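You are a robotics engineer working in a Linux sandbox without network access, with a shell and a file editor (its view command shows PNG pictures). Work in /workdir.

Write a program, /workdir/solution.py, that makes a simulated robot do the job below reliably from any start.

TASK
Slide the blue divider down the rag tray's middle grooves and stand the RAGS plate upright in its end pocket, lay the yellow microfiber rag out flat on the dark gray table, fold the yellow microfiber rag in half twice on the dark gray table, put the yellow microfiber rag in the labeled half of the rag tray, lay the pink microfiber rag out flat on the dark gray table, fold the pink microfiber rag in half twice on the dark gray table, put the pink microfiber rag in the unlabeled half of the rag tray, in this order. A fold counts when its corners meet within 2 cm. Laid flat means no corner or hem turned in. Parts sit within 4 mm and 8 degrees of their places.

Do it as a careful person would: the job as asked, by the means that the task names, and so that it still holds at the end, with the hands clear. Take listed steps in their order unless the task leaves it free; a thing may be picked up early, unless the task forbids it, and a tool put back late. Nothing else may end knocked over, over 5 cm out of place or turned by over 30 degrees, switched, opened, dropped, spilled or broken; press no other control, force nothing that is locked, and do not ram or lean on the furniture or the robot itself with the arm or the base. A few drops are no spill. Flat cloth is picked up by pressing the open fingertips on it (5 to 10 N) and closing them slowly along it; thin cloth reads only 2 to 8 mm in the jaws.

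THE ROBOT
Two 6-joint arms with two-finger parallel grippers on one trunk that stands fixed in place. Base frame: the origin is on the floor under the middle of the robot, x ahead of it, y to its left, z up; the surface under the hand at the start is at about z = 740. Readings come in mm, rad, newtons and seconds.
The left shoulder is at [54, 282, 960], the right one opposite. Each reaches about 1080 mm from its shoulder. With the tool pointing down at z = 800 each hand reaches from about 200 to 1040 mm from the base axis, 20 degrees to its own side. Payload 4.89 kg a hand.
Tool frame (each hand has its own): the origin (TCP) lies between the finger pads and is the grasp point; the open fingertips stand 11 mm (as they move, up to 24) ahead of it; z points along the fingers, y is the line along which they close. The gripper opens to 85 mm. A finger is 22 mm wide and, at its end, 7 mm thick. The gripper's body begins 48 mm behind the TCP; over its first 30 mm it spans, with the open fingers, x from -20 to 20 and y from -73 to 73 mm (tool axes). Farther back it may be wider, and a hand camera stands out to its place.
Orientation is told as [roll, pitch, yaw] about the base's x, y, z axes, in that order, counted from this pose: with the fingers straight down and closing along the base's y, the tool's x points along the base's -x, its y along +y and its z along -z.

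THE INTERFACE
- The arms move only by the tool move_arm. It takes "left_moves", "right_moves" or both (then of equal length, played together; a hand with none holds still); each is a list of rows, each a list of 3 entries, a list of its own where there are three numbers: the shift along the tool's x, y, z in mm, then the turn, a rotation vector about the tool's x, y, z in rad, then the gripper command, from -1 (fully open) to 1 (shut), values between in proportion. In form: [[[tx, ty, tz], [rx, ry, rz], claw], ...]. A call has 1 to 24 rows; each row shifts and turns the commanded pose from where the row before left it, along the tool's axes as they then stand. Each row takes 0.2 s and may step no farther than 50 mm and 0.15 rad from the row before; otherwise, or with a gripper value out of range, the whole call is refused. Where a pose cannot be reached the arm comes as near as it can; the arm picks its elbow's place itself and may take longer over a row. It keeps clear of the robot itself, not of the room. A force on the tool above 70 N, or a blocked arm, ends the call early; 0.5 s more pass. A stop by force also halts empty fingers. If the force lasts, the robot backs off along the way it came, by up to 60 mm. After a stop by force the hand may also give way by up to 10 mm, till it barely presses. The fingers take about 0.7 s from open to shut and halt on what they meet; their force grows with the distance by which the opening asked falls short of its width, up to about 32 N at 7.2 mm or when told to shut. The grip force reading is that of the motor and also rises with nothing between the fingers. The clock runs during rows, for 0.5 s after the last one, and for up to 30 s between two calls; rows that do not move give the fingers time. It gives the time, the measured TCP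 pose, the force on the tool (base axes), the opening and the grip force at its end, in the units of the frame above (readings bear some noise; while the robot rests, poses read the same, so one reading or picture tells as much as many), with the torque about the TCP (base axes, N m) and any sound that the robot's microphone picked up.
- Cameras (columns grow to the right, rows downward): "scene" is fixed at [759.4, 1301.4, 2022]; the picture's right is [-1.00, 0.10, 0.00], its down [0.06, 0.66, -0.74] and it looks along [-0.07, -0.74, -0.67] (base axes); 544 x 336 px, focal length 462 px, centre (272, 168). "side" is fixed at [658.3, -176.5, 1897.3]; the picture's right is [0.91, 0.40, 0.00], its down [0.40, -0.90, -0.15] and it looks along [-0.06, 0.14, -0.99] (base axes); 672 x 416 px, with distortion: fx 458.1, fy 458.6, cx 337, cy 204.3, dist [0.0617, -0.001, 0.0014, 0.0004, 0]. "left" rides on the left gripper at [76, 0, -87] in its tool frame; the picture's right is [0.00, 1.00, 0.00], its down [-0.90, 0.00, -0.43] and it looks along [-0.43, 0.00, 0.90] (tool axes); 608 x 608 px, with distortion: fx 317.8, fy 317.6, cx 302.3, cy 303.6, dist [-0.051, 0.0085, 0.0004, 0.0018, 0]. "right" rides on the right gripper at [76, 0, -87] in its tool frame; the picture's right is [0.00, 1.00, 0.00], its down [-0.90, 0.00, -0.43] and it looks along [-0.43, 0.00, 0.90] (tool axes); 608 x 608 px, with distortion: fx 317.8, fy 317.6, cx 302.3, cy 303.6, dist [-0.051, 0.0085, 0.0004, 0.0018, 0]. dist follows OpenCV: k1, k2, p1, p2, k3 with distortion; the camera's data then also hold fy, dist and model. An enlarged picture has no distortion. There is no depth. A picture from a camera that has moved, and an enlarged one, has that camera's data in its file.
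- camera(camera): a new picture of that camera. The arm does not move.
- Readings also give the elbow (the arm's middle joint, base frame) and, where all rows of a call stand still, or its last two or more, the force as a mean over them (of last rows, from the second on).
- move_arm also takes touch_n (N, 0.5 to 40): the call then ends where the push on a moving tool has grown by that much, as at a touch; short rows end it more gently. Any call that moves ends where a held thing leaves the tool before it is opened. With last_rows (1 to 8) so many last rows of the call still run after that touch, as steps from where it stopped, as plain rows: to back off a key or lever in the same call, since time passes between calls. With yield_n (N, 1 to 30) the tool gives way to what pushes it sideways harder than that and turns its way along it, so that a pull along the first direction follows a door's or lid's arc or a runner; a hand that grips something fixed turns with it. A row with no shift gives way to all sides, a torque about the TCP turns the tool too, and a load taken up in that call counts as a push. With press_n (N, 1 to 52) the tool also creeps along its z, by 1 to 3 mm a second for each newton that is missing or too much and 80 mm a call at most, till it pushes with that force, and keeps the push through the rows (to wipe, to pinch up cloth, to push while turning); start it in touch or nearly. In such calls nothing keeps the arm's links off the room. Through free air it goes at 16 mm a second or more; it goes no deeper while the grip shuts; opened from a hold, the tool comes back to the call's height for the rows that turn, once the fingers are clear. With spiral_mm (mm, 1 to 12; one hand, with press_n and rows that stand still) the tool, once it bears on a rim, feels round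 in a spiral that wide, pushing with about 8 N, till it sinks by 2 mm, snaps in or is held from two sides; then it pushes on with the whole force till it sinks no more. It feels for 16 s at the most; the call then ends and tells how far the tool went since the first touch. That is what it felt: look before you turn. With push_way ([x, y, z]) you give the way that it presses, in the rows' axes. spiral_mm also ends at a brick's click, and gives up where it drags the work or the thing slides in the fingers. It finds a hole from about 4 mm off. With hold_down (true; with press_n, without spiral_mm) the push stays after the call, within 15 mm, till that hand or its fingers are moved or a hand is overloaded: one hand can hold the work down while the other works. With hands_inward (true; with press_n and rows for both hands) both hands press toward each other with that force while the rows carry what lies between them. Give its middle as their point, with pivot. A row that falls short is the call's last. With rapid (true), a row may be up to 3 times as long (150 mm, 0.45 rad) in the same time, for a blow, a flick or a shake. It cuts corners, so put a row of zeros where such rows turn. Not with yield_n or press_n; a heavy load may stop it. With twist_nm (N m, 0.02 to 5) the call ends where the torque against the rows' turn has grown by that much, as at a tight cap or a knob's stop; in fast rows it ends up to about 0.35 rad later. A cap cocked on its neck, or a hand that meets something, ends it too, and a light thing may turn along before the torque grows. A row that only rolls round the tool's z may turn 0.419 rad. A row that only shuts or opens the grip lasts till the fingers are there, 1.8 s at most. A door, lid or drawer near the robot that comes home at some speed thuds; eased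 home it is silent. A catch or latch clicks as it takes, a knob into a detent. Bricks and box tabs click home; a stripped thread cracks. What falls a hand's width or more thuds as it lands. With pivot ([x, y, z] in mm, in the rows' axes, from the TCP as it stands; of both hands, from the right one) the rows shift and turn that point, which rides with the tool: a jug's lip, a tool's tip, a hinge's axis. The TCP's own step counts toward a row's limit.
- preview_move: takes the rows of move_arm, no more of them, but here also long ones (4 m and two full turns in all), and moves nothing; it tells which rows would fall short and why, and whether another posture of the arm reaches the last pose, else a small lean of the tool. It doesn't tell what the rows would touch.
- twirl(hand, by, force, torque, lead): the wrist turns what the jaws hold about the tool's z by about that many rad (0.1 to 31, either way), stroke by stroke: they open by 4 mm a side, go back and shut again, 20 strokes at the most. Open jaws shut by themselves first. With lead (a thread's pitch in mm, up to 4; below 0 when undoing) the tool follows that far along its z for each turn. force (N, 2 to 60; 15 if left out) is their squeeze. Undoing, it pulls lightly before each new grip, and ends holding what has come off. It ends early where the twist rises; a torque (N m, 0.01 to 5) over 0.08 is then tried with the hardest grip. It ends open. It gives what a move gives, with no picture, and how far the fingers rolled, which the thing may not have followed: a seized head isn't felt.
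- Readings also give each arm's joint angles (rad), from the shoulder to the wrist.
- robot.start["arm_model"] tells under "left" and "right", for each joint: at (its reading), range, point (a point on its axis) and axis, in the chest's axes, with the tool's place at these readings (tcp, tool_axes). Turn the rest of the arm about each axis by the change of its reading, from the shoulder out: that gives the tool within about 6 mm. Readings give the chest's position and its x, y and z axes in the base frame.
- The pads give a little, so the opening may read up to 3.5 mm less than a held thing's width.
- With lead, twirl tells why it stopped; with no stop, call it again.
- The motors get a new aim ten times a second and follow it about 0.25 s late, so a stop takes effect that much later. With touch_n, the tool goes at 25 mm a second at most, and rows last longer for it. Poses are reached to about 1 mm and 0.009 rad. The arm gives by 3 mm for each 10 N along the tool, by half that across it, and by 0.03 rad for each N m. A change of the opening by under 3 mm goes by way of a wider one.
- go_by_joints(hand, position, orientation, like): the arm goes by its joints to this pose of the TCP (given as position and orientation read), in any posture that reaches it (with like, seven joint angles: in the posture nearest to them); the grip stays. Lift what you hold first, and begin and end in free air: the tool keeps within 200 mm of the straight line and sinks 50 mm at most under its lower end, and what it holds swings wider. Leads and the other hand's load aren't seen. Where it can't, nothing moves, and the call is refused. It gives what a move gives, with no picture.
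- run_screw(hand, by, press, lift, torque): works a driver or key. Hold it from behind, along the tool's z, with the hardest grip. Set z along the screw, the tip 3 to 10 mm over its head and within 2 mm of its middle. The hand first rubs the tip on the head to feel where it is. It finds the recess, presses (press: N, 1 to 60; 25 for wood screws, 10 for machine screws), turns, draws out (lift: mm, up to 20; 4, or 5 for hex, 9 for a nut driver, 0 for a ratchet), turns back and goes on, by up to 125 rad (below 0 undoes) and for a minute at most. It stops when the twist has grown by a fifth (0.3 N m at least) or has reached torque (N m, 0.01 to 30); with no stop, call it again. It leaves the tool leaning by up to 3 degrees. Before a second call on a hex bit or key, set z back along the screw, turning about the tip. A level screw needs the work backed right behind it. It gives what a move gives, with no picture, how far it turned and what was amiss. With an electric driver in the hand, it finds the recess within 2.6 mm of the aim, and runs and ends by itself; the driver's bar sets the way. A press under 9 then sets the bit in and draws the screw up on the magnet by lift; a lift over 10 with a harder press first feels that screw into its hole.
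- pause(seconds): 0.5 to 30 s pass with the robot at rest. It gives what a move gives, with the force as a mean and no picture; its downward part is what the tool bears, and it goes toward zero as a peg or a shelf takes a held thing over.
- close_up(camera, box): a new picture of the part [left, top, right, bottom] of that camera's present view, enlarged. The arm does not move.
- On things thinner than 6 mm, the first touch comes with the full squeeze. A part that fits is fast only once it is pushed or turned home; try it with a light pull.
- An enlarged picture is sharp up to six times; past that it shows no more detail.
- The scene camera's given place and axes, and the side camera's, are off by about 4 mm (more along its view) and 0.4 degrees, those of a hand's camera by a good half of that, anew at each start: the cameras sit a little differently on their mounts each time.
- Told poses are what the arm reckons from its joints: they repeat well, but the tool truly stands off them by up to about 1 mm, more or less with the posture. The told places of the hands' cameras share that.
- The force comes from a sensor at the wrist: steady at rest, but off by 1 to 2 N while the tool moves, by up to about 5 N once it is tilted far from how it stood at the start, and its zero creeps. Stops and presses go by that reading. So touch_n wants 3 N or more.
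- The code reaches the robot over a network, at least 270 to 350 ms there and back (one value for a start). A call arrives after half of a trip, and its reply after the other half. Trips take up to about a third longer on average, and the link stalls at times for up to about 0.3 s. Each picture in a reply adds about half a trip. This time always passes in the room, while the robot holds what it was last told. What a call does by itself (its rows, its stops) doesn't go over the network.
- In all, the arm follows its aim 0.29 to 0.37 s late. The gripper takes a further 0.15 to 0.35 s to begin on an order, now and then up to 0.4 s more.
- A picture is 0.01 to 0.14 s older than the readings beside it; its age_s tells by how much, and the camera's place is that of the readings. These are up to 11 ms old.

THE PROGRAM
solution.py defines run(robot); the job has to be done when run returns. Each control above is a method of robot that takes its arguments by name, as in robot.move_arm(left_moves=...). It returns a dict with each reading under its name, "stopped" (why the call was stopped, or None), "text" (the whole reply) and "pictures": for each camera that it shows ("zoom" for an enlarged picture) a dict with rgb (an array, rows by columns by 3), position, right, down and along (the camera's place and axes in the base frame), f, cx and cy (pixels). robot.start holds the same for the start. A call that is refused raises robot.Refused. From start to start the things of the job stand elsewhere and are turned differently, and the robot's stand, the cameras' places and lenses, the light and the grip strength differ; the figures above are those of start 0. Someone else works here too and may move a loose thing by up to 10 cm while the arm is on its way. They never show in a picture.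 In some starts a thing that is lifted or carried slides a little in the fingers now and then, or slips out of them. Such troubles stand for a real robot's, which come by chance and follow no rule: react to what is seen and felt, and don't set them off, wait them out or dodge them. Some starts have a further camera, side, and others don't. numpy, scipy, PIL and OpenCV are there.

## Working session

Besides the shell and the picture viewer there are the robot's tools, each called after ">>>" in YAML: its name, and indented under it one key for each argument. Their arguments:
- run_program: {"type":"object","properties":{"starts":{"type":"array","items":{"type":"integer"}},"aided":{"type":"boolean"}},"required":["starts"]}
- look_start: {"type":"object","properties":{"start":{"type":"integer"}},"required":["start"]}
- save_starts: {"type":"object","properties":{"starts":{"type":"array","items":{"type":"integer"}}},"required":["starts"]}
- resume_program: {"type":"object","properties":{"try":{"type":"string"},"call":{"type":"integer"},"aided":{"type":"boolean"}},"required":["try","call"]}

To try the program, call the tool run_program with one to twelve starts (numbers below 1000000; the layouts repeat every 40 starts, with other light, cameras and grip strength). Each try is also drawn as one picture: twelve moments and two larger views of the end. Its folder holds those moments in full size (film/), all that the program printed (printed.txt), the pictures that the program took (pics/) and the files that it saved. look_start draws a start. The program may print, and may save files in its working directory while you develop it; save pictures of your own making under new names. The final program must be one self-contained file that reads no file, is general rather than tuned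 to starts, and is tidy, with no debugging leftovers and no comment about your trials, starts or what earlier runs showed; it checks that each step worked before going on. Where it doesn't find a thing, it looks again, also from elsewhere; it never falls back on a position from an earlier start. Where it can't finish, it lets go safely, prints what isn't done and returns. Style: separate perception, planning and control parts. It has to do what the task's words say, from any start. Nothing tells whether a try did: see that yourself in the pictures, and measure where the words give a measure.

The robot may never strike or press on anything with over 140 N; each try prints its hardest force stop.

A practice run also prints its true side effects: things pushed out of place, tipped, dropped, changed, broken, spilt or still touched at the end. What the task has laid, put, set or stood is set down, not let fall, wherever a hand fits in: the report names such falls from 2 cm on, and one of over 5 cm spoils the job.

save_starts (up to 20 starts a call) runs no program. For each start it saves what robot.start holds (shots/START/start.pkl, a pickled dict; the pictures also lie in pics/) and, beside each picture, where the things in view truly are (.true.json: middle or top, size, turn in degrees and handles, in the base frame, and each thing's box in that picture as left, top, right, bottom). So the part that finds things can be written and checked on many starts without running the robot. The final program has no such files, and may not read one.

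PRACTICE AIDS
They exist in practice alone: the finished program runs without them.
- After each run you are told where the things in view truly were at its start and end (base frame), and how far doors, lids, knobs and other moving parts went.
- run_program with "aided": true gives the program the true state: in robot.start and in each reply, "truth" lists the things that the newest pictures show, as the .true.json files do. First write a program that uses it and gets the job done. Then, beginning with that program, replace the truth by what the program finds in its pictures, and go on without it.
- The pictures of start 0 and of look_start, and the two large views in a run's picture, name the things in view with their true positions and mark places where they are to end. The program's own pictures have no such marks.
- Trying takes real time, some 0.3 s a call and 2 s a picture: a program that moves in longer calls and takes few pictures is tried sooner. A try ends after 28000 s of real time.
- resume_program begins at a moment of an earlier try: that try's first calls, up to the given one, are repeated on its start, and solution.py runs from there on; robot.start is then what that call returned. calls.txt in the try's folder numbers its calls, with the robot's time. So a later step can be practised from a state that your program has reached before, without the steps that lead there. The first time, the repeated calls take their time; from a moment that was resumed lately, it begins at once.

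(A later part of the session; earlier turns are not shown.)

```bash
cd /workdir; cat src/d2_fold_plan.py src/g_job.py
```

```text
# ---------------------------------------------------------------- planning: spreading, folding and stowing

DRAW = ((60.0, 320.0), (-30.0, 305.0), (-30.0, 225.0), (110.0, 115.0), (195.0, 35.0))
SPREAD_END = 294.0
FOLD_OVERHANG = 20.0
FOLD_END = 284.0
STAGE = 35.0


def place_at_edge(table, blocks, size, then):
    """The y at the table's front edge with room of this size for a rag, where both hands clamp it most easily."""
    costs = {}
    for y in np.arange(10, table.left - 165, 20):
        room = rectangle(np.array([table.front + size[0] / 2, y]), 0, size[0], size[1] + 36)
        if y / 500 < min(costs.values(), default=np.inf) and all(gap_between(room, b.outline) > 0 for b in blocks):
            grips = {h: (np.array([table.front + 3, y + SIDE[h] * (size[1] / 2 - GRIP_INSET)]), OVERHANG + 3) for h in HANDS}
            clamps = plan_clamps(grips, blocks, then)
            if clamps:
                costs[y] = y / 500 + sum(clamp.cost for clamp in clamps.values())
    if not costs:
        raise Trouble("there is no room on the table to lay out a rag")
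    return min(costs, key=costs.get)


def work_places(table, blocks):
    """The middle of the place where rags are turned and spread, and the y at which one and two layers are folded."""
    spread_y = place_at_edge(table, blocks, (325, RAG_SIDE + 8),
                             lambda hand, clamp: spread_paths(hand, clamp, table.front, clamp.tips[1]))
    fold_y = {layers: place_at_edge(table, blocks, (305, RAG_SIDE / layers),
                                    lambda hand, clamp: fold_paths(clamp, table.front, layers))
              for layers in (1, 2)}
    return np.array([table.front + 175, spread_y]), fold_y


def best_side(view, way, liking=0.5):
    """The most trusted side of the rag, with some liking for those that face this way."""
    sides = view.sides()
    if not sides:
        raise Trouble("the rag shows no side")
    return max(sides, key=lambda side: side.trust + liking * side.outward @ way)


def hang_and_draw(clamp, front, y):
    """A rag is lifted till it hangs by its corners; then it is lowered before the table and drawn over its edge."""
    slants = [max(clamp.last_slant, 0) * share for share in (0.5, 0, 0, 0.5, 1)]
    path = [clamp.pose(np.array([front + x, y]), height, slant) for (x, height), slant in zip(DRAW, slants)]
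    return clamp.lift(120)[:2] + path[:1], path[1:]


def spread_paths(hand, clamp, front, y):
    """The ways to hang the rag up, to draw it onto the table and to let go."""
    hang, draw = hang_and_draw(clamp, front, y)
    release = clamp.turn_over(np.array([front + SPREAD_END, y]), 0.4 * SIDE[hand])
    return [hang, draw + release[:1], release[1:]]


def fold_insets(loose):
    """How far from the rag's sides each hand clamps it: clear of open corners, which a finger would turn in."""
    return {h: 33.0 if loose in (None, h) else 2 * GRIP_INSET - 33.0 for h in HANDS}


def fold_grips(near, far, front, insets):
    """For each hand, where it clamps the near end and how far that is from the hem. Corners come right one first."""
    width, grips = norm(far[1] - far[0]), {}
    for hand, share in (("left", 1 - insets["left"] / width), ("right", insets["right"] / width)):
        hem, goal = (right + (left - right) * share for right, left in (near, far))
        along = unit(goal - hem)
        bite = (front + 3 - hem[0]) / along[0]
        grips[hand] = hem + along * bite, bite
    return grips


def fold_ends(clamps, corners, loose):
    """Where the clamps let go, so that the held end comes to lie on the free end with these corners."""
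    hem, insets = unit(corners["left"] - corners["right"]), fold_insets(loose)
    middle = (corners["left"] + corners["right"]) / 2 + hem * (insets["right"] - insets["left"]) / 2
    if loose:
        middle = middle + hem * SIDE[loose] * 2.5 - across(hem) * 5.5
    half = norm(clamps["left"].tips - clamps["right"].tips) / 2
    return {h: middle + hem * SIDE[h] * half - across(hem) * clamp.bite for h, clamp in clamps.items()}


def free_end(clamp, front):
    """Where the rag's other end is expected, behind the clamp, when it has been drawn onto the table for a fold."""
    return np.array([front + FOLD_END + clamp.bite - RAG_SIDE, clamp.tips[1]])


def fold_paths(clamp, front, layers, end=None):
    """The ways to hang the rag up, to draw it onto the table and double it back most of the way, to lay the held
    end on the free one, and to let go. The middle of the pads ends over `end`."""
    hang, draw = hang_and_draw(clamp, front, clamp.tips[1])
    far, expected = np.array([front + FOLD_END, clamp.tips[1]]), free_end(clamp, front) + AHEAD * clamp.bite
    end = expected if end is None else end
    release = clamp.slip_out(end, layers)
    low = release[0].tips[2] - TABLE_Z

    def arc(share, slant):
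        xy = far + (expected - far) * share + (end - expected) * np.clip((share - 0.7) / 0.2, 0, 1)
        return clamp.pose(xy, low + 80 * np.sin(np.pi * share), slant)

    back = [arc(share, np.interp(share, [0, 0.6], [clamp.last_slant, 0])) for share in (0, 0.15, 0.3, 0.45, 0.58, 0.7)]
    lay = [arc(share, clamp.slant * part) for share, part in ((0.8, 0.45), (0.9, 0.9))]
    return [hang, draw + back, lay + release[:1], release[1:]]


def hoist_path(clamp, diagonal):
    """Lifts a folded rag by a corner till it hangs higher than the tray."""
    lift = clamp.lift(diagonal - clamp.bite)
    return lift + [lift[-1].raised(85)]


class Stowing(NamedTuple):
    """The paths that lay a hanging rag along a diagonal of its half of the tray and let go. Then the rag is drawn
    back a little, which frees corners that stand on their tips, and its corners are patted down."""
    lay: list
    leave: list
    draw: list
    pat: list


def stow_paths(clamp, middle, way, diagonal, yaw):
    end, hang = middle + way * (diagonal / 2 - clamp.bite - 12), diagonal - clamp.bite
    tip = 12 - clamp.bite

    def poses(*rows):
        return [held_at("right", end - way * back, height, yaw, way * slant, *more) for back, height, slant, *more in rows]

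    return Stowing(poses((hang - 10, hang + 85, 0), (hang - 10, hang + 15, 0), (hang - 35, hang - 2, 0),
                         (0.55 * hang, 0.72 * hang, 0.15), (0.22 * hang, 0.38 * hang, 0.2), (0, 19, 0.2)),
                   poses((0, 19, 0.2, 18, 3), (0, 19, 0.2, 18), (-2, 64, 0.15, 18, 5), (-2, 100, 0, 18)),
                   poses((30, 13, 0), (44, 13, 0, 0, 4)),
                   poses((tip + 54, 50, -0.3), (tip + 54, 14, -0.3), (tip + 24, 10.5, -0.3, 0, 3), (tip, 10.5, -0.3, 0, 3),
                         (tip, 35, -0.3, 0, 3), (tip + 10, 100, 0)))


def plan_stowing(clamp, tray, middle, diagonal):
    """Of the four diagonals, takes the one within reach that brings the loose corners nearest to the robot."""
    for way in sorted(direction(tray.angle + np.pi / 4 + np.arange(4) * np.pi / 2), key=lambda way: way[0]):
        for yaw in sorted(both_ways(way), key=lambda yaw: abs(yaw - clamp.yaw)):
            stowing = stow_paths(clamp, middle, way, diagonal, yaw)
            if followable("right", sum(stowing, [])):
                return stowing
    raise Trouble("the tray is out of reach")


# ---------------------------------------------------------------- the job

def prepare_for_rags(arms, scene):
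    scene.choose_work_places()
    retried(ClothWork(arms, scene, "pink").park)


def run(robot):
    robot = dev.Spy(robot)  #dev
    arms = Arms(robot)
    scene = Scene(arms)
    todo = [
        ("find the tray and the holder", lambda: retried(scene.survey)),
        ("slide the divider down the tray's grooves", PartWork(arms, scene, DIVIDER).fit),
        ("stand the plate in the tray's pocket", PartWork(arms, scene, PLATE).fit),
        ("put back what was drawn nearer", lambda: retried(scene.put_back)),
        ("make room on the table", lambda: prepare_for_rags(arms, scene)),
        ("flatten, fold and stow the yellow rag", lambda: ClothWork(arms, scene, "yellow").put_away(labeled=True)),
        ("flatten, fold and stow the pink rag", lambda: ClothWork(arms, scene, "pink").put_away(labeled=False)),
    ]
    try:
        while todo:
            todo[0][1]()
            todo.pop(0)
        print("The job is done.")
    except (Trouble, robot.Refused) as trouble:
        dev.result('TROUBLE', trouble); dev.note('TROUBLE', trouble)  #dev
        print(f"Stopped: {trouble}.\nNot done: " + "; ".join(name for name, _ in todo) + ".")
    try:
        retried(lambda _: arms.go({}), 2)
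    except (Trouble, robot.Refused) as trouble:
        print(f"The hands are not back at rest: {trouble}.")
    dev.result('end', arms.reading['clock'])  #dev
```

```bash
cd /workdir; cat src/a_base.py src/b1_pictures.py src/b2_rags.py
```

```text
"""Fits the rag tray's divider and plate, then flattens, folds and stows two rags.

Parts of this file: geometry, perception, planning, control, the job.
Lengths are in mm, angles in rad and forces in N, all in the robot's base frame.
"""
import copy
import itertools
import re
from typing import Callable, NamedTuple

import cv2
import numpy as np
from scipy import ndimage, optimize
from scipy.spatial.transform import Rotation

TABLE_Z = 740.0
HANDS = ("left", "right")
SIDE = {"left": 1, "right": -1}


class Trouble(Exception):
    """A step did not go as planned."""


# ---------------------------------------------------------------- geometry

UP = np.array([0.0, 0.0, 1.0])
AHEAD = np.array([1.0, 0.0])
LEFT = np.array([0.0, 1.0])
UPRIGHT = np.zeros(2)
TOOL_DOWN = np.diag([-1.0, 1.0, -1.0])


def norm(v):
    return np.linalg.norm(v, axis=-1)


def unit(v):
    v = np.asarray(v, float)
    return v / np.maximum(norm(v), 1e-9)[..., None]


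def across(v):
    """The level vector v, turned by a quarter turn to the left."""
    return np.stack([-v[..., 1], v[..., 0]], -1)


def heading(v):
    return np.arctan2(v[..., 1], v[..., 0])


def direction(angle):
    return np.stack([np.cos(angle), np.sin(angle)], -1)


def wrap(angle):
    return (angle + np.pi) % (2 * np.pi) - np.pi


def at_height(xy, z):
    xy = np.asarray(xy, float)[..., :2]
    return np.concatenate([xy, np.broadcast_to(z, xy.shape[:-1])[..., None]], -1)


def turn(rotation_vector):
    return cv2.Rodrigues(np.asarray(rotation_vector, float))[0]


def rectangle(middle, angle, length, width):
    along = direction(angle)
    signs = np.array([[1, 1], [-1, 1], [-1, -1], [1, -1]]) / 2
    return middle[:2] + signs @ np.array([along * length, across(along) * width])


def turned(v, angle):
    return v * np.cos(angle) + across(v) * np.sin(angle)


def hull(points):
    return cv2.convexHull(np.asarray(points, np.float32))[:, 0].astype(float)


def gap_between(first, second):
    """The widest straight gap between two convex polygons; below zero where they overlap."""
    normals = unit(across(np.vstack([np.roll(p, 1, 0) - p for p in (first, second)])))
    a, b = first @ normals.T, second @ normals.T
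    return np.maximum(b.min(0) - a.max(0), a.min(0) - b.max(0)).max()


class Block(NamedTuple):
    """A box that stands on the table, with its length along `angle`."""
    middle: np.ndarray
    angle: float
    size: np.ndarray

    @property
    def outline(self):
        return rectangle(self.middle, self.angle, *self.size[:2])

    def reversed(self):
        return self._replace(angle=wrap(self.angle + np.pi))

    def facing(self, angle):
        """The same box, with the end that points nearer to this angle as its front end."""
        return self if np.cos(self.angle - angle) > 0 else self.reversed()

    def shifted(self, by):
        return self._replace(middle=self.middle + by)

    def world(self, points):
        """Points given along, across and above the box's middle on the table, in the base frame."""
        points = np.asarray(points, float)
        return at_height(self.middle + turned(points[..., :2], self.angle), TABLE_Z + points[..., 2])

    def distance(self, points):
        local = at_height(abs(turned(points[..., :2] - self.middle, -self.angle)), points[..., 2] - TABLE_Z)
        return norm(np.maximum(local - self.size * [0.5, 0.5, 1], 0))


def tip_reach(opening):
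    """How far the fingertips stand ahead of the TCP at this opening."""
    return np.sqrt(57.3 ** 2 - (opening / 2 - 5.5) ** 2) - 32.8


class Pose(NamedTuple):
    """A hand's pose: turned by yaw, then with its wrist leant toward `lean` by that vector's length."""
    point: np.ndarray
    yaw: float = 0.0
    lean: np.ndarray = UPRIGHT
    opening: float = 85.0
    rows: int = 1

    @property
    def axes(self):
        return turn(at_height(across(self.lean), 0)) @ turn(UP * self.yaw) @ TOOL_DOWN

    @property
    def tips(self):
        return self.point + self.axes[:, 2] * tip_reach(self.opening)

    def but(self, **changes):
        return self._replace(**{"rows": 1, **changes})

    def raised(self, by):
        return self.but(point=self.point + UP * by)

    def above(self, z):
        return self.raised(max(0.0, z - self.point[2]))

    def toward(self, other, share):
        return Pose(*(a + (b - a) * share for a, b in zip(self[:4], other[:4])))


def yaw_and_lean(axes):
    lean = -unit(axes[:2, 2]) * np.arctan2(norm(axes[:2, 2]), -axes[2, 2])
    return heading((turn(at_height(across(lean), 0)).T @ axes @ TOOL_DOWN)[:, 0]), lean


def tipped(yaw, lean, more):
    """Yaw and lean of a hand that is leant once more."""
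    new_yaw, new_lean = yaw_and_lean(turn(at_height(across(more), 0)) @ Pose(None, yaw, lean).axes)
    return yaw + wrap(new_yaw - yaw), new_lean


def tips_at(xy, height, yaw, lean=UPRIGHT, opening=0.0, rows=1):
    """The pose with the fingertips' middle over xy and their lowest edge at this height over the table."""
    axes = Pose(None, yaw, lean).axes
    sag = 11 * abs(axes[2, 0]) + (opening / 2 + 7) * abs(axes[2, 1])
    point = at_height(xy, TABLE_Z + height + sag) - axes[:, 2] * tip_reach(opening)
    return Pose(point, yaw, lean, opening, rows)


def closing_along(way):
    """The yaw at which the fingers close along this way; half a turn more does so too."""
    return heading(way) - np.pi / 2


# ---------------------------------------------------------------- perception: pictures

class Picture:
    """A picture with its camera's model."""

    def __init__(self, data):
        self.rgb = np.ascontiguousarray(data["rgb"])
        self.eye = np.array(data["position"], float)
        self.axes = unit([data["right"], data["down"], data["along"]])
        self.focal = np.array([data["f"], data.get("fy", data["f"])], float)
        self.centre = np.array([data["cx"], data["cy"]], float)
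        self.dist = np.array(data.get("dist", np.zeros(5)), float)
        self.size = np.array(self.rgb.shape[1::-1])

    def corrected(self, fix):
        """The picture with its camera shifted (mm) and turned (rad) along its own axes."""
        other = copy.copy(self)
        other.eye, other.axes = self.eye + fix[:3] @ self.axes, turn(fix[3:]) @ self.axes
        return other

    def _distorted(self, flat):
        k1, k2, p1, p2, k3 = self.dist
        x, y = flat[..., 0], flat[..., 1]
        r = np.minimum(x * x + y * y, 3)
        gain = 1 + r * (k1 + r * (k2 + r * k3))
        return np.stack([x * gain + 2 * p1 * x * y + p2 * (r + 2 * x * x),
                         y * gain + p1 * (r + 2 * y * y) + 2 * p2 * x * y], -1)

    def pixels(self, points):
        seen = (np.asarray(points, float) - self.eye) @ self.axes.T
        return self.centre + self.focal * self._distorted(seen[..., :2] / np.maximum(seen[..., 2:], 1e-3))

    def rays(self, pixels):
        flat = wanted = (np.asarray(pixels, float) - self.centre) / self.focal
        for _ in range(6):
            flat = flat + wanted - self._distorted(flat)
        return at_height(flat, 1.0) @ self.axes

    def on_level(self, pixels, z):
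        rays = self.rays(pixels)
        return self.eye[:2] + rays[..., :2] * ((z - self.eye[2]) / rays[..., 2:])

    def shows(self, points):
        pixels = self.pixels(points)
        return ((pixels > 3) & (pixels < self.size - 4)).all(-1)

    def colours(self, points, image=None):
        pixels = self.pixels(points).astype(np.float32)
        return cv2.remap(self.rgb if image is None else image, pixels[..., 0], pixels[..., 1], cv2.INTER_LINEAR)

    def box_round(self, points):
        pixels = self.pixels(points)
        half = min(np.ptp(pixels, axis=0).max(), self.size.min()) / 2
        middle = np.clip((pixels.min(0) + pixels.max(0)) / 2, half, self.size - half)
        return [*(middle - half), *(middle + half)]


class TopView:
    """A picture redrawn as a map of one level, with +x up and +y to the left."""

    def __init__(self, picture, middle, half, z=TABLE_Z + 2, grain=1.0):
        self.middle, self.grain = np.array(middle[:2], float), grain
        self.half = np.ceil(np.broadcast_to(half, 2) / grain)
        rows, columns = np.mgrid[:2 * self.half[0], :2 * self.half[1]]
        self.points = self.world(np.stack([columns, rows], -1))
        self.rgb = picture.colours(at_height(self.points, z))
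        self.shown = picture.shows(at_height(self.points, z))

    def world(self, pixels):
        return self.middle - (np.asarray(pixels, float)[..., ::-1] - self.half) * self.grain

    def pixel(self, points):
        return (self.half - (np.asarray(points, float)[..., :2] - self.middle) / self.grain)[..., ::-1]


def colour_mask(rgb, colour):
    r, g, b = np.moveaxis(cv2.GaussianBlur(rgb, (0, 0), 0.7).astype(np.float32) + 4, -1, 0)
    if colour == "yellow":
        return (b < 0.56 * g) & (g > 0.78 * r) & (g < 1.2 * r) & (g > 30)
    return (g < 0.78 * r) & (b > 1.02 * g) & (r > 40)


def largest_outline(mask):
    closed = cv2.morphologyEx(mask.astype(np.uint8), cv2.MORPH_CLOSE, np.ones((3, 3)))
    contours, _ = cv2.findContours(closed, cv2.RETR_EXTERNAL, cv2.CHAIN_APPROX_NONE)
    return max(contours, key=cv2.contourArea)[:, 0] if contours else None


# ---------------------------------------------------------------- perception: rags

RAG_SIDE = 294.0


class Corner(NamedTuple):
    """A point of a rag's outline; trust tells how much it looks like one of the rag's own corners."""
    index: int
    point: np.ndarray
    trust: float


class Side(NamedTuple):
    """The outline from one corner to another, with the cloth on its left."""
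    first: Corner
    second: Corner
    points: np.ndarray
    hem: float

    @property
    def chord(self):
        return self.second.point - self.first.point

    @property
    def outward(self):
        return -across(unit(self.chord))

    @property
    def inward(self):
        """At each end, the way into the cloth along the rag's diagonal."""
        return (turned(unit(self.points[30] - self.points[6]), np.pi / 4),
                turned(unit(self.points[-30] - self.points[-6]), -np.pi / 4))

    @property
    def bulge(self):
        return abs((self.points - self.first.point) @ across(unit(self.chord))).max()

    @property
    def belly(self):
        """How far the side bulges outward."""
        return ((self.points - self.first.point) @ self.outward).max()

    @property
    def trust(self):
        return self.first.trust + self.second.trust + 1.5 * self.hem - abs(len(self.points) - RAG_SIDE + 15) / 110


def evenly_spaced(outline):
    """A closed outline, smoothed, turning left, with a point for each mm."""
    outline = ndimage.gaussian_filter1d(outline, 2, axis=0, mode="wrap")
    if cv2.contourArea(outline.astype(np.float32), True) < 0:
        outline = outline[::-1]
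    run = np.cumsum(norm(outline - np.roll(outline, 1, 0)))
    return np.stack([np.interp(np.arange(run[-1]), run, outline[:, i], period=run[-1]) for i in (0, 1)], -1)


def fit_line(points):
    """The line (a, b, c) with a x + b y + c = 0 through most of the points."""
    dx, dy, x, y = cv2.fitLine(np.asarray(points, np.float32), cv2.DIST_L1, 0, 0.01, 0.01).ravel()
    return np.array([-dy, dx, dy * x - dx * y], float)


def side_lengths(corners):
    return norm(np.roll(corners, -1, 0) - corners)


def rag_outline(picture, colour, middle, half, grain):
    top = TopView(picture, middle, half, grain=grain)
    pixels = largest_outline(colour_mask(top.rgb, colour))
    if pixels is None or cv2.contourArea(pixels) * grain ** 2 < 4000:
        return None
    return evenly_spaced(top.world(pixels))


class RagView:
    """A rag as a hand's camera sees it from above."""

    def __init__(self, picture, colour, middle, half=300):
        self.picture, self.colour = picture, colour
        self.outline = rag_outline(picture, colour, middle, half, 0.5)
        if self.outline is None:
            raise Trouble(f"the {colour} rag is not in view")
        self.area = cv2.contourArea(self.outline.astype(np.float32))
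        self.middle = (self.outline.min(0) + self.outline.max(0)) / 2
        moments = cv2.moments(self.outline.astype(np.float32))
        self.centroid = np.array([moments["m10"], moments["m01"]]) / moments["m00"]
        self.hem = self._hem()

    def _hem(self):
        """For each point of the outline, how clearly the hem, which is of a richer colour, runs along it (0 to 1)."""
        inward = across(unit(np.roll(self.outline, -3, 0) - np.roll(self.outline, 3, 0)))

        def paleness(depths):
            colours = self.picture.colours(at_height(self.outline + inward * depths[:, None, None], TABLE_Z + 2))
            colours = ndimage.gaussian_filter1d(colours.mean(0) + 1.0, 3, axis=0, mode="wrap")
            return np.log(colours.min(1) / colours.max(1))

        return np.clip((paleness(np.arange(6.5, 13, 0.5)) - paleness(np.arange(2, 4, 0.5)) - 0.01) / 0.05, 0, 1)

    def stretch(self, first, last):
        return np.arange(first, last) % len(self.outline)

    def corners(self):
        before, after = self.outline - np.roll(self.outline, 13, 0), np.roll(self.outline, -13, 0) - self.outline
        bend = wrap(heading(after) - heading(before))
        found = []
        for i in np.flatnonzero((bend == ndimage.maximum_filter1d(bend, 25, mode="wrap")) & (bend > 0.6)):
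            arms = self.stretch(i - 27, i - 4)[::-1], self.stretch(i + 5, i + 28)
            ways = [unit(self.outline[arm[-4]] - self.outline[arm[0]]) for arm in arms]
            angle = np.arccos(ways[0] @ ways[1])
            sharp = np.clip((bend[i] / (np.pi - angle) - 0.7) / 0.2, 0, 1)
            square = np.exp(-((angle - np.pi / 2) / 0.45) ** 2)
            hems = [self.hem[arm].mean() for arm in arms]
            trust = square * (0.5 + 0.5 * sharp) * (0.2 + 0.3 * max(hems) + 0.5 * min(hems))
            found.append(Corner(i, self.outline[i], trust))
        return found

    def sides(self):
        """Stretches of the outline from corner to corner, those most like a side of the rag first."""
        found = []
        for a, b in itertools.permutations(self.corners(), 2):
            between = self.stretch(a.index, a.index + (b.index - a.index) % len(self.outline))
            if 140 < len(between) < 380 and norm(a.point - b.point) > 110:
                found.append(Side(a, b, self.outline[between], self.hem[between].mean()))
        return sorted(found, key=lambda side: -side.trust)

    def frame(self, way=-AHEAD):
        """Where the outline's four sides meet: near right, far right, far left, near left, as seen from this way."""
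        corners = cv2.boxPoints(cv2.minAreaRect(self.outline.astype(np.float32))).astype(float)
        for _ in range(2):
            lines = []
            for a, b in zip(np.roll(corners, 1, 0), corners):
                along = unit(b - a)
                share = (self.outline - a) @ along / norm(b - a)
                near = (abs(share - 0.5) < 0.35) & (abs((self.outline - a) @ across(along)) < 40)
                lines.append(fit_line(self.outline[near] if near.sum() > 20 else [a, b]))
            meets = np.cross(lines, np.roll(lines, -1, 0))
            if abs(meets[:, 2]).min() > 0.5:
                corners = meets[:, :2] / meets[:, 2:]
        corners = corners[np.argsort(heading(corners - corners.mean(0)))]
        return np.roll(corners, -np.argmax(corners @ turned(way, np.pi / 4)), 0)

    def missing(self, corners):
        """How far the outline stays from each of these corners."""
        return norm(self.outline - corners[:, None]).min(1)

    def is_square(self):
        """Whether the rag shows its whole square with its hem, but perhaps for the corners."""
        return (side_lengths(self.frame()).min() > 0.95 * RAG_SIDE and self.area > 0.92 * RAG_SIDE ** 2
                and self.hem.mean() > 0.8)

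    def is_flat(self):
        frame = self.frame()  #dev
        dev.note('flat?', side_lengths(frame), self.missing(frame), round(self.area / RAG_SIDE ** 2, 3), round(self.hem.mean(), 2))  #dev
        return self.is_square() and self.area > 0.97 * RAG_SIDE ** 2 and self.missing(self.frame()).max() < 8

    def is_folded(self, layers):
        """Whether the outline is that of so many layers which lie on each other."""
        frame = self.frame()
        excess = np.sort(side_lengths(frame)) - RAG_SIDE / np.array([2, 2, layers / 2, layers / 2])
        dev.note('folded?', side_lengths(frame), self.missing(frame), round(self.area * layers / RAG_SIDE ** 2, 3))  #dev
        return abs(excess).max() < 18 and self.missing(frame).max() < 18 and self.area * layers > 0.92 * RAG_SIDE ** 2


def corner_rise(picture, colour, corner, along, outward):
    """How far a side's end seems to jut out, in a slanting view from within the rag: about as far as it stands up."""
    outline = rag_outline(picture, colour, corner + along * 40, 75, 0.5)
    if outline is None:
        return 0.0
    run, out = (outline - corner) @ along, (outline - corner) @ outward
    straight, end = (out > -25) & (abs(run - 65) < 28), (out > -25) & (run < 37)
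    if min(straight.sum(), end.sum()) < 20:
        return 0.0
    return (out - np.polyval(np.polyfit(run[straight], out[straight], 1), run))[end].max()
```

```bash
cd /workdir; cat src/b3_blocks.py src/d0_part_plan.py src/d1_cloth_plan.py
```

```text
# ---------------------------------------------------------------- perception: table, tray, holder and parts

TABLE_SIZE = np.array([600.0, 1230.0])
TRAY_SIZE = np.array([384.0, 196.0, 48.5])
HOLDER_SIZE = np.array([210.0, 75.0, 28.0])
CAMERA_DOUBT = np.array([2.5, 2.5, 2.5, 0.005, 0.005, 0.005])


class Table(NamedTuple):
    front: float
    left: float
    half = TABLE_SIZE / 2

    @property
    def back(self):
        return self.front + TABLE_SIZE[0]

    @property
    def middle(self):
        return np.array([self.front, self.left]) + self.half * [1, -1]

    @property
    def wall(self):
        return Block(np.array([self.back + 110, self.middle[1]]), 0.0, np.array([200.0, 4000.0, 2000.0]))


def brightness(rgb):
    return rgb.astype(np.float32).mean(-1)


def darkness(rgb):
    return -brightness(rgb)


def coldness(rgb):
    return rgb[..., 2].astype(np.float32) - rgb[..., 0]


def woodiness(rgb):
    rags = cv2.dilate((colour_mask(rgb, "yellow") | colour_mask(rgb, "pink")).astype(np.uint8), np.ones((5, 5)))
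    return np.clip(-coldness(rgb), 0, None) * (1 - rags)


class Part(NamedTuple):
    """A flat part: where it stands in the holder, where it goes along the tray, and how deep it is gripped."""
    name: str
    length: float
    thickness: float
    feature: Callable
    in_holder: float
    in_tray: float
    seat_top: float
    grip: float

    def upright(self, middle, angle, top):
        return Block(middle[:2], angle, np.array([self.length, self.thickness, top]))

    def standing(self, holder):
        return self.upright(holder.world([0, self.in_holder, 0]), holder.angle, 64.0)

    def seated(self, tray):
        return self.upright(tray.world([self.in_tray, 0, 0]), tray.angle - np.pi / 2, self.seat_top)


PART_HEIGHT = 58.0
DIVIDER = Part("divider", 188.0, 4.0, coldness, -22.0, 0.0, 61.0, 28.0)
PLATE = Part("plate", 70.0, 5.0, darkness, 22.0, 195.2, 69.0, 23.0)


def table_edge(picture, outward, span, along):
    """How far along `outward`, within the span, the colour changes most all along this stretch of the table's plane."""
    places = np.arange(*span, 0.5)
    points = at_height(np.outer(places, outward)[:, None] + np.outer(np.linspace(*along, 60), abs(across(outward))), TABLE_Z)
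    colours = picture.colours(points, picture.rgb.astype(np.float32))
    change = ndimage.gaussian_filter1d(colours, 3, axis=0, order=1) / (ndimage.gaussian_filter1d(colours, 3, axis=0) + 10)
    shown = ndimage.minimum_filter1d(picture.shows(points), 25, axis=0)
    at, steepness = steepest_drops(norm(np.median(change * shown[..., None], axis=1))[None].cumsum(1) * -1, 0.5)
    if steepness[0] < 0.02:
        raise Trouble("the table's edge is not in view")
    return span[0] + 0.5 * at[0]


def search_block(picture, feature, size, middle, half, beside=None):
    """Where a top of this size, off the block beside it, stands out most, and what share of its outline shows there."""
    grain = 3.0
    top = TopView(picture, middle, half, TABLE_Z + size[2], grain)
    free = beside is None or beside.distance(at_height(top.points, TABLE_Z)) > size[1] / 3
    image = cv2.GaussianBlur(feature(top.rgb), (0, 0), 1.0)
    slope = -np.stack(np.gradient(image), -1) * cv2.erode(top.shown.astype(np.uint8), np.ones((7, 7)))[..., None]
    slope = (slope / np.hypot(norm(slope), 6)[..., None]).astype(np.float32)
    radius = int(norm(size[:2]) / 2 / grain) + 2
    best = (-1.0, None)
    for angle in np.arange(0, np.pi, 2 * grain / size[0]):
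        kernel = np.zeros((2 * radius + 1, 2 * radius + 1, 2), np.float32)
        corners = rectangle(np.zeros(2), angle, *size[:2]) / grain
        for a, b in zip(np.roll(corners, 1, 0), corners):
            rows, columns = np.round(radius - np.linspace(a, b, int(norm(b - a)))).astype(int).T
            kernel[rows, columns] = across(unit(b - a))
        score = free * sum(cv2.filter2D(slope[..., i], -1, kernel[..., i], borderType=cv2.BORDER_CONSTANT) for i in (0, 1))
        at = np.unravel_index(score.argmax(), score.shape)
        if score[at] / norm(kernel).sum() > best[0]:
            best = score[at] / norm(kernel).sum(), Block(top.points[at], angle, size)
    return best[::-1]


class Edges(NamedTuple):
    """Pixels on the edges of a block's top, with the side (0 to 3, in quarter turns) that each belongs to."""
    picture: Picture
    pixels: np.ndarray
    sides: np.ndarray

    def offsets(self, block, fix=np.zeros(6)):
        """How far outside the block's outline these edges lie."""
        points = self.picture.corrected(fix).on_level(self.pixels, TABLE_Z + block.size[2]) - block.middle
        return (points * direction(block.angle + self.sides * np.pi / 2)).sum(-1) - block.size[self.sides % 2] / 2

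    def confirm(self, block, tolerance, fix=np.zeros(6)):
        """Whether edges lie on the block's outline both along and across it."""
        agree = self.sides[abs(self.offsets(block, fix)) < tolerance]
        return min((agree % 2 == 0).sum(), (agree % 2 == 1).sum()) >= 12


def steepest_drops(profiles, smoothing):
    """For each profile, where it falls most steeply, in steps, and how steeply."""
    drop = -ndimage.gaussian_filter1d(profiles, smoothing, axis=1, order=1, mode="nearest")
    at = drop[:, 1:-1].argmax(1) + 1
    before, peak, after = (drop[np.arange(len(at)), at + i] for i in (-1, 0, 1))
    inner = peak > np.maximum(drop[:, 0], drop[:, -1])
    return at + 0.5 * (after - before) / np.maximum(2 * peak - before - after, 1e-6) * inner, peak * inner


def find_edges(picture, feature, block, reach):
    """The top's edges within this reach of where they are expected, on the sides whose faces the camera can't see."""
    image, z = feature(picture.rgb), TABLE_Z + block.size[2]
    step = 0.4 * (picture.eye[2] - z) / picture.focal[0]
    offsets = np.arange(-reach, reach, step)
    shares = np.linspace(-1, 1, 50)
    pixels, sides = [np.zeros((0, 2))], [np.zeros(0, int)]
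    for side in range(4):
        outward, half = direction(block.angle + side * np.pi / 2), block.size[side % 2] / 2
        if (picture.eye[:2] - block.middle) @ outward > half + 1:
            continue
        extent = block.size[1 - side % 2] / 2
        line = block.middle + outward * half + np.outer(shares * (extent - min(12, extent * 0.6)), across(outward))
        points = at_height(line[:, None] + np.outer(offsets, outward), z)
        at, drop = steepest_drops(picture.colours(points, image), 2.0)
        good = picture.shows(points).all(1) & (drop > max(1.2, 0.3 * np.percentile(drop, 75)))
        if block.size is TRAY_SIZE and side % 2 == 0 and reach > 4:
            good &= abs(shares) > 0.48
        pixels.append(picture.pixels(at_height(line + np.outer(at * step - reach, outward), z))[good])
        sides.append(np.full(good.sum(), side))
    return Edges(picture, np.vstack(pixels), np.hstack(sides))


def fit_edges(views, block, doubt=CAMERA_DOUBT * 1e-3):
    """The block's place and the camera's fix, within its doubt, that suit the edges of all views best."""
    def placed(x):
        return Block(block.middle + x[:2], block.angle + x[2] / 100, block.size)

    def misfit(x):
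        return np.hstack([*(edges.offsets(placed(x), x[3:] * doubt) for edges in views), 0.3 * x[3:], 0.01 * x[:3]])

    x = optimize.least_squares(misfit, np.zeros(9), loss="soft_l1", f_scale=0.25).x
    return placed(x), x[3:] * doubt


def measure_block(picture, feature, block, tolerance=1.5):
    """The block's exact place, from a rough one; None unless its edges show both along and across."""
    for reach in (9, 9, 3):
        edges = find_edges(picture, feature, block, reach)
        block, _ = fit_edges([edges], block)
    return block if edges.confirm(block, tolerance) else None


def camera_fix(pictures, tray):
    """How the camera truly sits on the hand, from views of the tray all round; None if they don't agree."""
    fix = np.zeros(6)
    for reach in (22, 8, 3):
        views = [find_edges(picture.corrected(fix), brightness, tray, reach)._replace(picture=picture) for picture in pictures]
        tray, fix = fit_edges(views, tray, CAMERA_DOUBT)
    return (fix, tray) if all(edges.confirm(tray, 0.8, fix) for edges in views) else None


def pocket_contrast(picture, tray):
    """How much the pocket's frame stands out from the table at the end of the tray that its angle points to."""
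    def level(spans):
        points = [[[u, v, 30] for span in spans for v in np.linspace(*span, 10)] for u in np.arange(199, 201.6, 0.5)]
        return np.median(brightness(picture.colours(tray.world(points))), axis=1) + 5

    return np.log(level([(-34, 34)]) / level([(-62, -48), (48, 62)])).max()


def divider_contrast(picture, holder):
    """How much bluer than the rest it is where the divider would stand in the holder."""
    points = [[[u, v, 62] for u in (-80, -70, -60, -50, 50, 60, 70, 80)] for v in np.arange(-30, -14, 0.5)]
    return np.median(coldness(picture.colours(holder.world(points))), axis=1).max()


# ---------------------------------------------------------------- planning: looking, sliding and the flat parts

WIDE_VIEWS = [{h: Pose(np.array([x, SIDE[h] * y, 1180.0]), 0.0, AHEAD * 0.2) for h in HANDS}
              for x, y in ((560, 300), (620, 380), (500, 240))]


def held_at(hand, xy, height, yaw, lean=UPRIGHT, opening=0.0, rows=1):
    return reaching(hand, lambda more: tips_at(xy, height, yaw, lean + more, opening, rows))


def viewpoint(hand, target, distance, yaw=0.0):
    """The open hand that points at the target from this far, as upright as its reach allows."""
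    return reaching(hand, lambda lean: Pose(target - Pose(None, yaw, lean).axes[:, 2] * distance, yaw, lean))


def overhead(hand, point, distance, yaw):
    """The viewpoint, at about this yaw, that has the camera over the point."""
    poses = [viewpoint(hand, point + at_height(direction(yaw + slew) * 76, 0), distance, yaw + slew)
             for slew in (0, 0.35, -0.35)]
    return next((pose for pose in poses if within_reach(hand, pose)), poses[0])


def slanting_view(hand, point, way):
    """The open hand that looks at the point along this level way, at a low angle."""
    def pose(more):
        lean = more - way * 0.7
        return Pose(point - Pose(None, heading(way), lean).axes[:, 2] * 150, heading(way), lean)

    return reaching(hand, pose)


def crosswise(block):
    """The yaw across the block at which the camera is on the robot's side."""
    return min(wrap(block.angle + np.array([0.5, -0.5]) * np.pi), key=abs)


def lookouts(table):
    """Hands and viewpoints from which all of the table is seen."""
    for x, y in ((260, -330), (340, -30), (260, 330), (400, -400), (400, 330), (160, 30)):
        hand = "left" if y > 0 else "right"
        yield hand, viewpoint(hand, at_height([table.front + x, y], TABLE_Z), 400)


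def standing_at(hand, xy, yaw, opening, splay=0.0):
    """Open fingertips that stand level just over the table; the wrist leans only across their closing line."""
    sideways = direction(yaw)
    lean = reaching(hand, lambda more: tips_at(xy, 70, yaw, sideways * splay + more, opening), sideways).lean
    return tips_at(xy, 6, yaw, lean, opening)


def both_ways(way):
    """The two yaws at which the fingers close along this way, the smaller first."""
    return sorted(wrap(closing_along(way) + np.array([0, np.pi])), key=abs)


def slide_path(hand, places, swing, line):
    """Open fingertips, set down along this line, shift a thing to the second place, turn it and shift it on."""
    start, pivot, goal = places
    stops = ([(xy, 0) for xy in np.linspace(start, pivot, 3)]
             + [(pivot, twist) for twist in np.linspace(0, swing, 2 + int(abs(swing) / 0.4))[1:]] + [(goal, swing)])
    paths = [[standing_at(hand, xy, yaw + twist, 84) for xy, twist in stops] for yaw in both_ways(line)]
    return min((path for path in paths if followable(hand, path)), default=None,
               key=lambda path: abs(path[0].yaw + path[-1].yaw))


def upright_slide(hand, places, swing, line):
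    """Of the slides with the fingertips more or less along this line, one that leans little; or None."""
    paths = [(abs(slew) / 4, slide_path(hand, places, swing, turned(line, slew))) for slew in (0, 0.8, -0.8, 1.6)]
    costs = [(cost + max(norm(pose.lean) for pose in path), path) for cost, path in paths if path]
    return min(costs, key=lambda option: option[0])[1] if costs else None


def shift_path(block, goal):
    """Open fingertips, set on the holder between its parts or on the tray's floor, take it to the goal."""
    if block.size is HOLDER_SIZE:
        spots, height, lines = [[0, 6, 0]], HOLDER_SIZE[2], [0]
    else:
        spots, height, lines = [[96, 0, 0], [-96, 0, 0]], 3, [0, np.pi / 2]
    spot = min(spots, key=lambda spot: norm(block.world(spot) - ARM_BASE["right"]))
    start, end = block.world(spot)[:2], goal.world(spot)[:2]
    for line in lines:
        path = slide_path("right", (start, end, end), wrap(goal.angle - block.angle), direction(block.angle + line))
        if path:
            return [pose.raised(height) for pose in path]
    raise Trouble("it is too far away to be drawn nearer")


def grip_pose(part, block, flip=0.0):
    """The upright hand that holds the part by the middle of its top edge."""
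    return Pose(at_height(block.middle, TABLE_Z + block.size[2] - part.grip + tip_reach(part.thickness)),
                block.angle + flip, UPRIGHT, 0.0)


def corner_first(seat):
    """The plate goes into its pocket by one corner and is righted against that end, so that the other can't catch.

    Returns the poses over the pocket and with the corner in it, and the path that rights the plate."""
    way = seat.axes[:2, 0] * np.sign(seat.axes[:2, 0] @ (ARM_BASE["right"] - seat.point)[:2])
    corner = at_height(way * PLATE.length / 2, PLATE.grip - PART_HEIGHT - tip_reach(PLATE.thickness))

    def pose(inward, up, tilt, rows=1):
        lean = way * tilt
        shift = at_height(-way * inward, up) + corner - turn(at_height(across(lean), 0)) @ corner
        return seat.but(point=seat.point + shift, lean=lean, rows=rows)

    return pose(4, 53, 0.28), pose(4, 12, 0.28), [pose(-1.2, 12, 0.13, 4), pose(-0.5, 12, 0, 4)]


def reach_shift(pose, block, others, table):
    """The least shift of the block over free table that brings the pose, which goes with it, well within reach."""
    if posture("right", pose).spare_reach > 15:
        return None
    nearer = unit(ARM_BASE["right"][:2] - pose.point[:2])
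    for distance, slew in itertools.product(range(10, 200, 10), (0, 0.4, -0.4, 0.8, -0.8, 1.1, -1.1)):
        shift = turned(nearer, slew) * distance
        outline = block.shifted(shift).outline
        swept = hull(np.vstack([block.outline, outline]))
        if (posture("right", pose.but(point=pose.point + at_height(shift, 0))).spare_reach > 25
                and (abs(outline - table.middle) < table.half).all()
                and all(gap_between(swept, other.outline) > 4 for other in others)):
            return shift
    raise Trouble("there is no room to draw it nearer")


def plan_flips(part, standing, goal):
    """Whether the hand is turned round where it takes the part and where it puts it. The plate's front ends outward."""
    options = []
    for flips in itertools.product((0.0, np.pi), repeat=2):
        poses = [unwound("right", grip_pose(part, block, flip)) for block, flip in zip((standing, goal), flips)]
        if all(within_reach("right", pose) for pose in poses):
            travel = abs(poses[0].yaw - poses[1].yaw) + 0.3 * abs(poses[0].yaw)
            options.append((part is PLATE and flips[0] != flips[1], travel, flips))
    if not options:
        raise Trouble(f"the hand doesn't reach the {part.name} upright")
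    return min(options)[-1]


# ---------------------------------------------------------------- planning: gripping cloth

OVERHANG = 22.0
GRIP_INSET = 27.0
EDGE_OFFSET = np.array([36.0, 24.0])
CORNER_OFFSET = np.array([19.0, 19.0])


class Clamp(NamedTuple):
    """Cloth that juts out over the table's edge is taken from below and above, which leaves no crease.

    The fingers meet at `tips`, by `bite` within the hem. The wrist leans toward the robot by `slant` as they do,
    and toward it by `last_slant` (below zero: away) where they let go; all along it leans left by `splay`."""
    tips: np.ndarray
    bite: float
    yaw: float
    splay: float
    slant: float
    last_slant: float

    @property
    def cost(self):
        """Splayed fingers wrinkle the cloth most."""
        return 2 * abs(self.splay) + (0.7 - self.slant) + 0.5 * (self.last_slant + 0.2)

    def pose(self, xy, height, slant, opening=0.0, rows=1):
        """The pose with the end of the near finger's pad over xy, at this height."""
        pose = Pose(np.zeros(3), *tipped(self.yaw, LEFT * self.splay, -AHEAD * slant), opening, rows)
        closing = np.array([np.cos(slant), 0, np.sin(slant)])
        return pose._replace(point=at_height(xy, TABLE_Z + height) + closing * opening / 2 - pose.tips)

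    def path(self, layers):
        """The lower finger comes in deep, then rises with the drooping cloth on its pad."""
        under, top = -self.bite * np.cos(self.slant), 4 + 9 * abs(np.sin(self.splay))
        deep = max(under - 20, top + 3 + 4 * layers - 84 * np.sin(self.slant))
        rows = ((self.bite + 16, 30, 84, 1), (self.bite + 16, deep, 84, 1), (5, deep, 84, 1),
                (5, max(-1.3 * (self.bite - 3), deep + 2), 82, 2),
                (4 + self.bite * (1 - np.sin(self.slant)), max(under, deep + 8), 76, 3), (5, top - 2, 52, 3),
                (0, top, 36 + 2 * layers, 1), (0, top, 2 + 2 * layers, 5), (0, top, 0, 2))
        return [self.pose(self.tips - AHEAD * out, height, self.slant, opening, count)
                for out, height, opening, count in rows]

    def turn_over(self, xy, sideways):
        """Lets go at xy of an end that has been drawn away from the robot: the near finger wipes it flat."""
        low, slant = 7 + 10 * abs(np.sin(self.splay)), self.last_slant
        level = max(slant, 0.0)
        rows = ((0, 7, slant, 0, 1), (0, 6, slant, 12, 2), (2, 3, level, 26, 2), (self.bite + 8, 0, level, 26, 4),
                (self.bite + 8, 60, level, 26, 1))
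        return [self.pose(xy + (AHEAD + LEFT * sideways) * out, low + up, *how) for out, up, *how in rows]

    def slip_out(self, xy, layers):
        """Lets go at xy, over so many layers, of an end that points to the robot: the lower finger slips from under it."""
        low = 6 + 2 * layers + 9 * abs(np.sin(self.splay))
        held = self.pose(xy, low + 3, self.slant)
        rows = ((self.bite + 6, 0, 30, 6), (self.bite + 12, 2, 34, 1), (self.bite + 12, 60, 34, 1))
        return [held, held.but(opening=10)] + [self.pose(xy - AHEAD * back, low + up, self.slant, *how) for back, up, *how in rows]

    def lift(self, length):
        """Peels the cloth off the table till this length of it hangs from the fingers."""
        return [self.pose(self.tips + AHEAD * 0.6 * length * (1 - np.cos(t)), 4 + length * np.sin(t),
                          self.slant * (1 - t / (np.pi / 2))) for t in np.linspace(0, np.pi / 2, 5)[1:]]


def clamp_choices(hand, tips, bite, blocks, then):
    """For each splay, the most level clamp that the arm can follow through.

    then(hand, clamp) gives the paths that come after it."""
    for splay in (0.0, 0.1 * SIDE[hand], -0.15, -0.3, -0.45, 0.8 * SIDE[hand]):
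        for yaw in SIDE[hand] * np.array([-np.pi / 2, np.pi / 2]):
            clamps = (Clamp(tips, bite, yaw, splay, slant, 0.0) for slant in np.arange(0.7, 0.39, -0.05))
            first = next((c for c in clamps if followable(hand, c.path(1), blocks)), None)
            clamps = (first._replace(last_slant=slant) for slant in np.arange(-0.2, 0.45, 0.1) if first)
            clamp = next((c for c in clamps if followable(hand, c.path(1)[-1:] + sum(then(hand, c), []), blocks)), None)
            if clamp:
                yield clamp
                break


def plan_clamps(grips, blocks, then):
    """A clamp for each hand's grip (tips, bite), such that the arms keep clear of each other; or None."""
    choices = [clamp_choices(hand, *grip, blocks, then) for hand, grip in grips.items()]
    for chosen in sorted(itertools.product(*choices), key=lambda pair: sum(clamp.cost for clamp in pair)):
        clamps = dict(zip(grips, chosen))
        paths = [[{h: pose} for pose in c.path(1) + sum(then(h, c), [])] for h, c in clamps.items()]
        if len(grips) == 1 or all(clearance({**a, **b}) > 8 for a, b in zip(*paths)):
            return clamps
    return None


def straightening(side, x, y, offset):
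    """For each hand, how a fingertip moves a corner of the side till it faces the robot at this x: from, to, twist."""
    span = min(RAG_SIDE, len(side.points) + 40 * (side.first.trust + side.second.trust) - 6)
    moves = {}
    for hand, corner, inward in zip(HANDS, (side.first, side.second), side.inward):
        within = offset * [1, -SIDE[hand]]
        twist = wrap(heading(np.sign(within)) - heading(inward))
        moves[hand] = corner.point + turned(within, -twist), np.array([x, y + SIDE[hand] * span / 2]) + within, twist
    return moves


def plan_draw(moves, blocks):
    """Paths for a fingertip of each hand that make these moves; or None."""
    options = []
    for hand in HANDS:
        start, goal, twist = moves[hand]
        paths = [[held_at(hand, start + (goal - start) * [share ** 2, share], 6, yaw - twist * (1 - share),
                          LEFT * SIDE[hand] * splay * (1 - share)) for share in (0, 0.35, 0.7, 1)]
                 for splay in (0.0, 0.2, 0.4) for yaw in (0.0, -SIDE[hand] * np.pi / 2, SIDE[hand] * np.pi / 2)]
        options.append([path for path in paths if followable(hand, path, blocks)])
    for pair in sorted(itertools.product(*options), key=lambda pair: sum(norm(path[0].lean) for path in pair)):
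        rows = [[path[0].raised(70) for path in pair], *zip(*pair)]
        if all(clearance(dict(zip(HANDS, poses))) > 12 for poses in rows):
            return dict(zip(HANDS, pair))
    return None


def plan_brush(corner, inward, depth, blocks):
    """A hand and its path just over the cloth and out over a corner, which turns a flap back; or None."""
    for hand in HANDS if inward[1] < 0 else HANDS[::-1]:
        for yaw in both_ways(inward):
            path = [standing_at(hand, corner + inward * at, yaw, 0).raised(height - 6)
                    for at, height in ((depth, 60), (depth, 4.5), (-14, 4), (-14, 60))]
            if followable(hand, path, blocks):
                return hand, path
    return None
```

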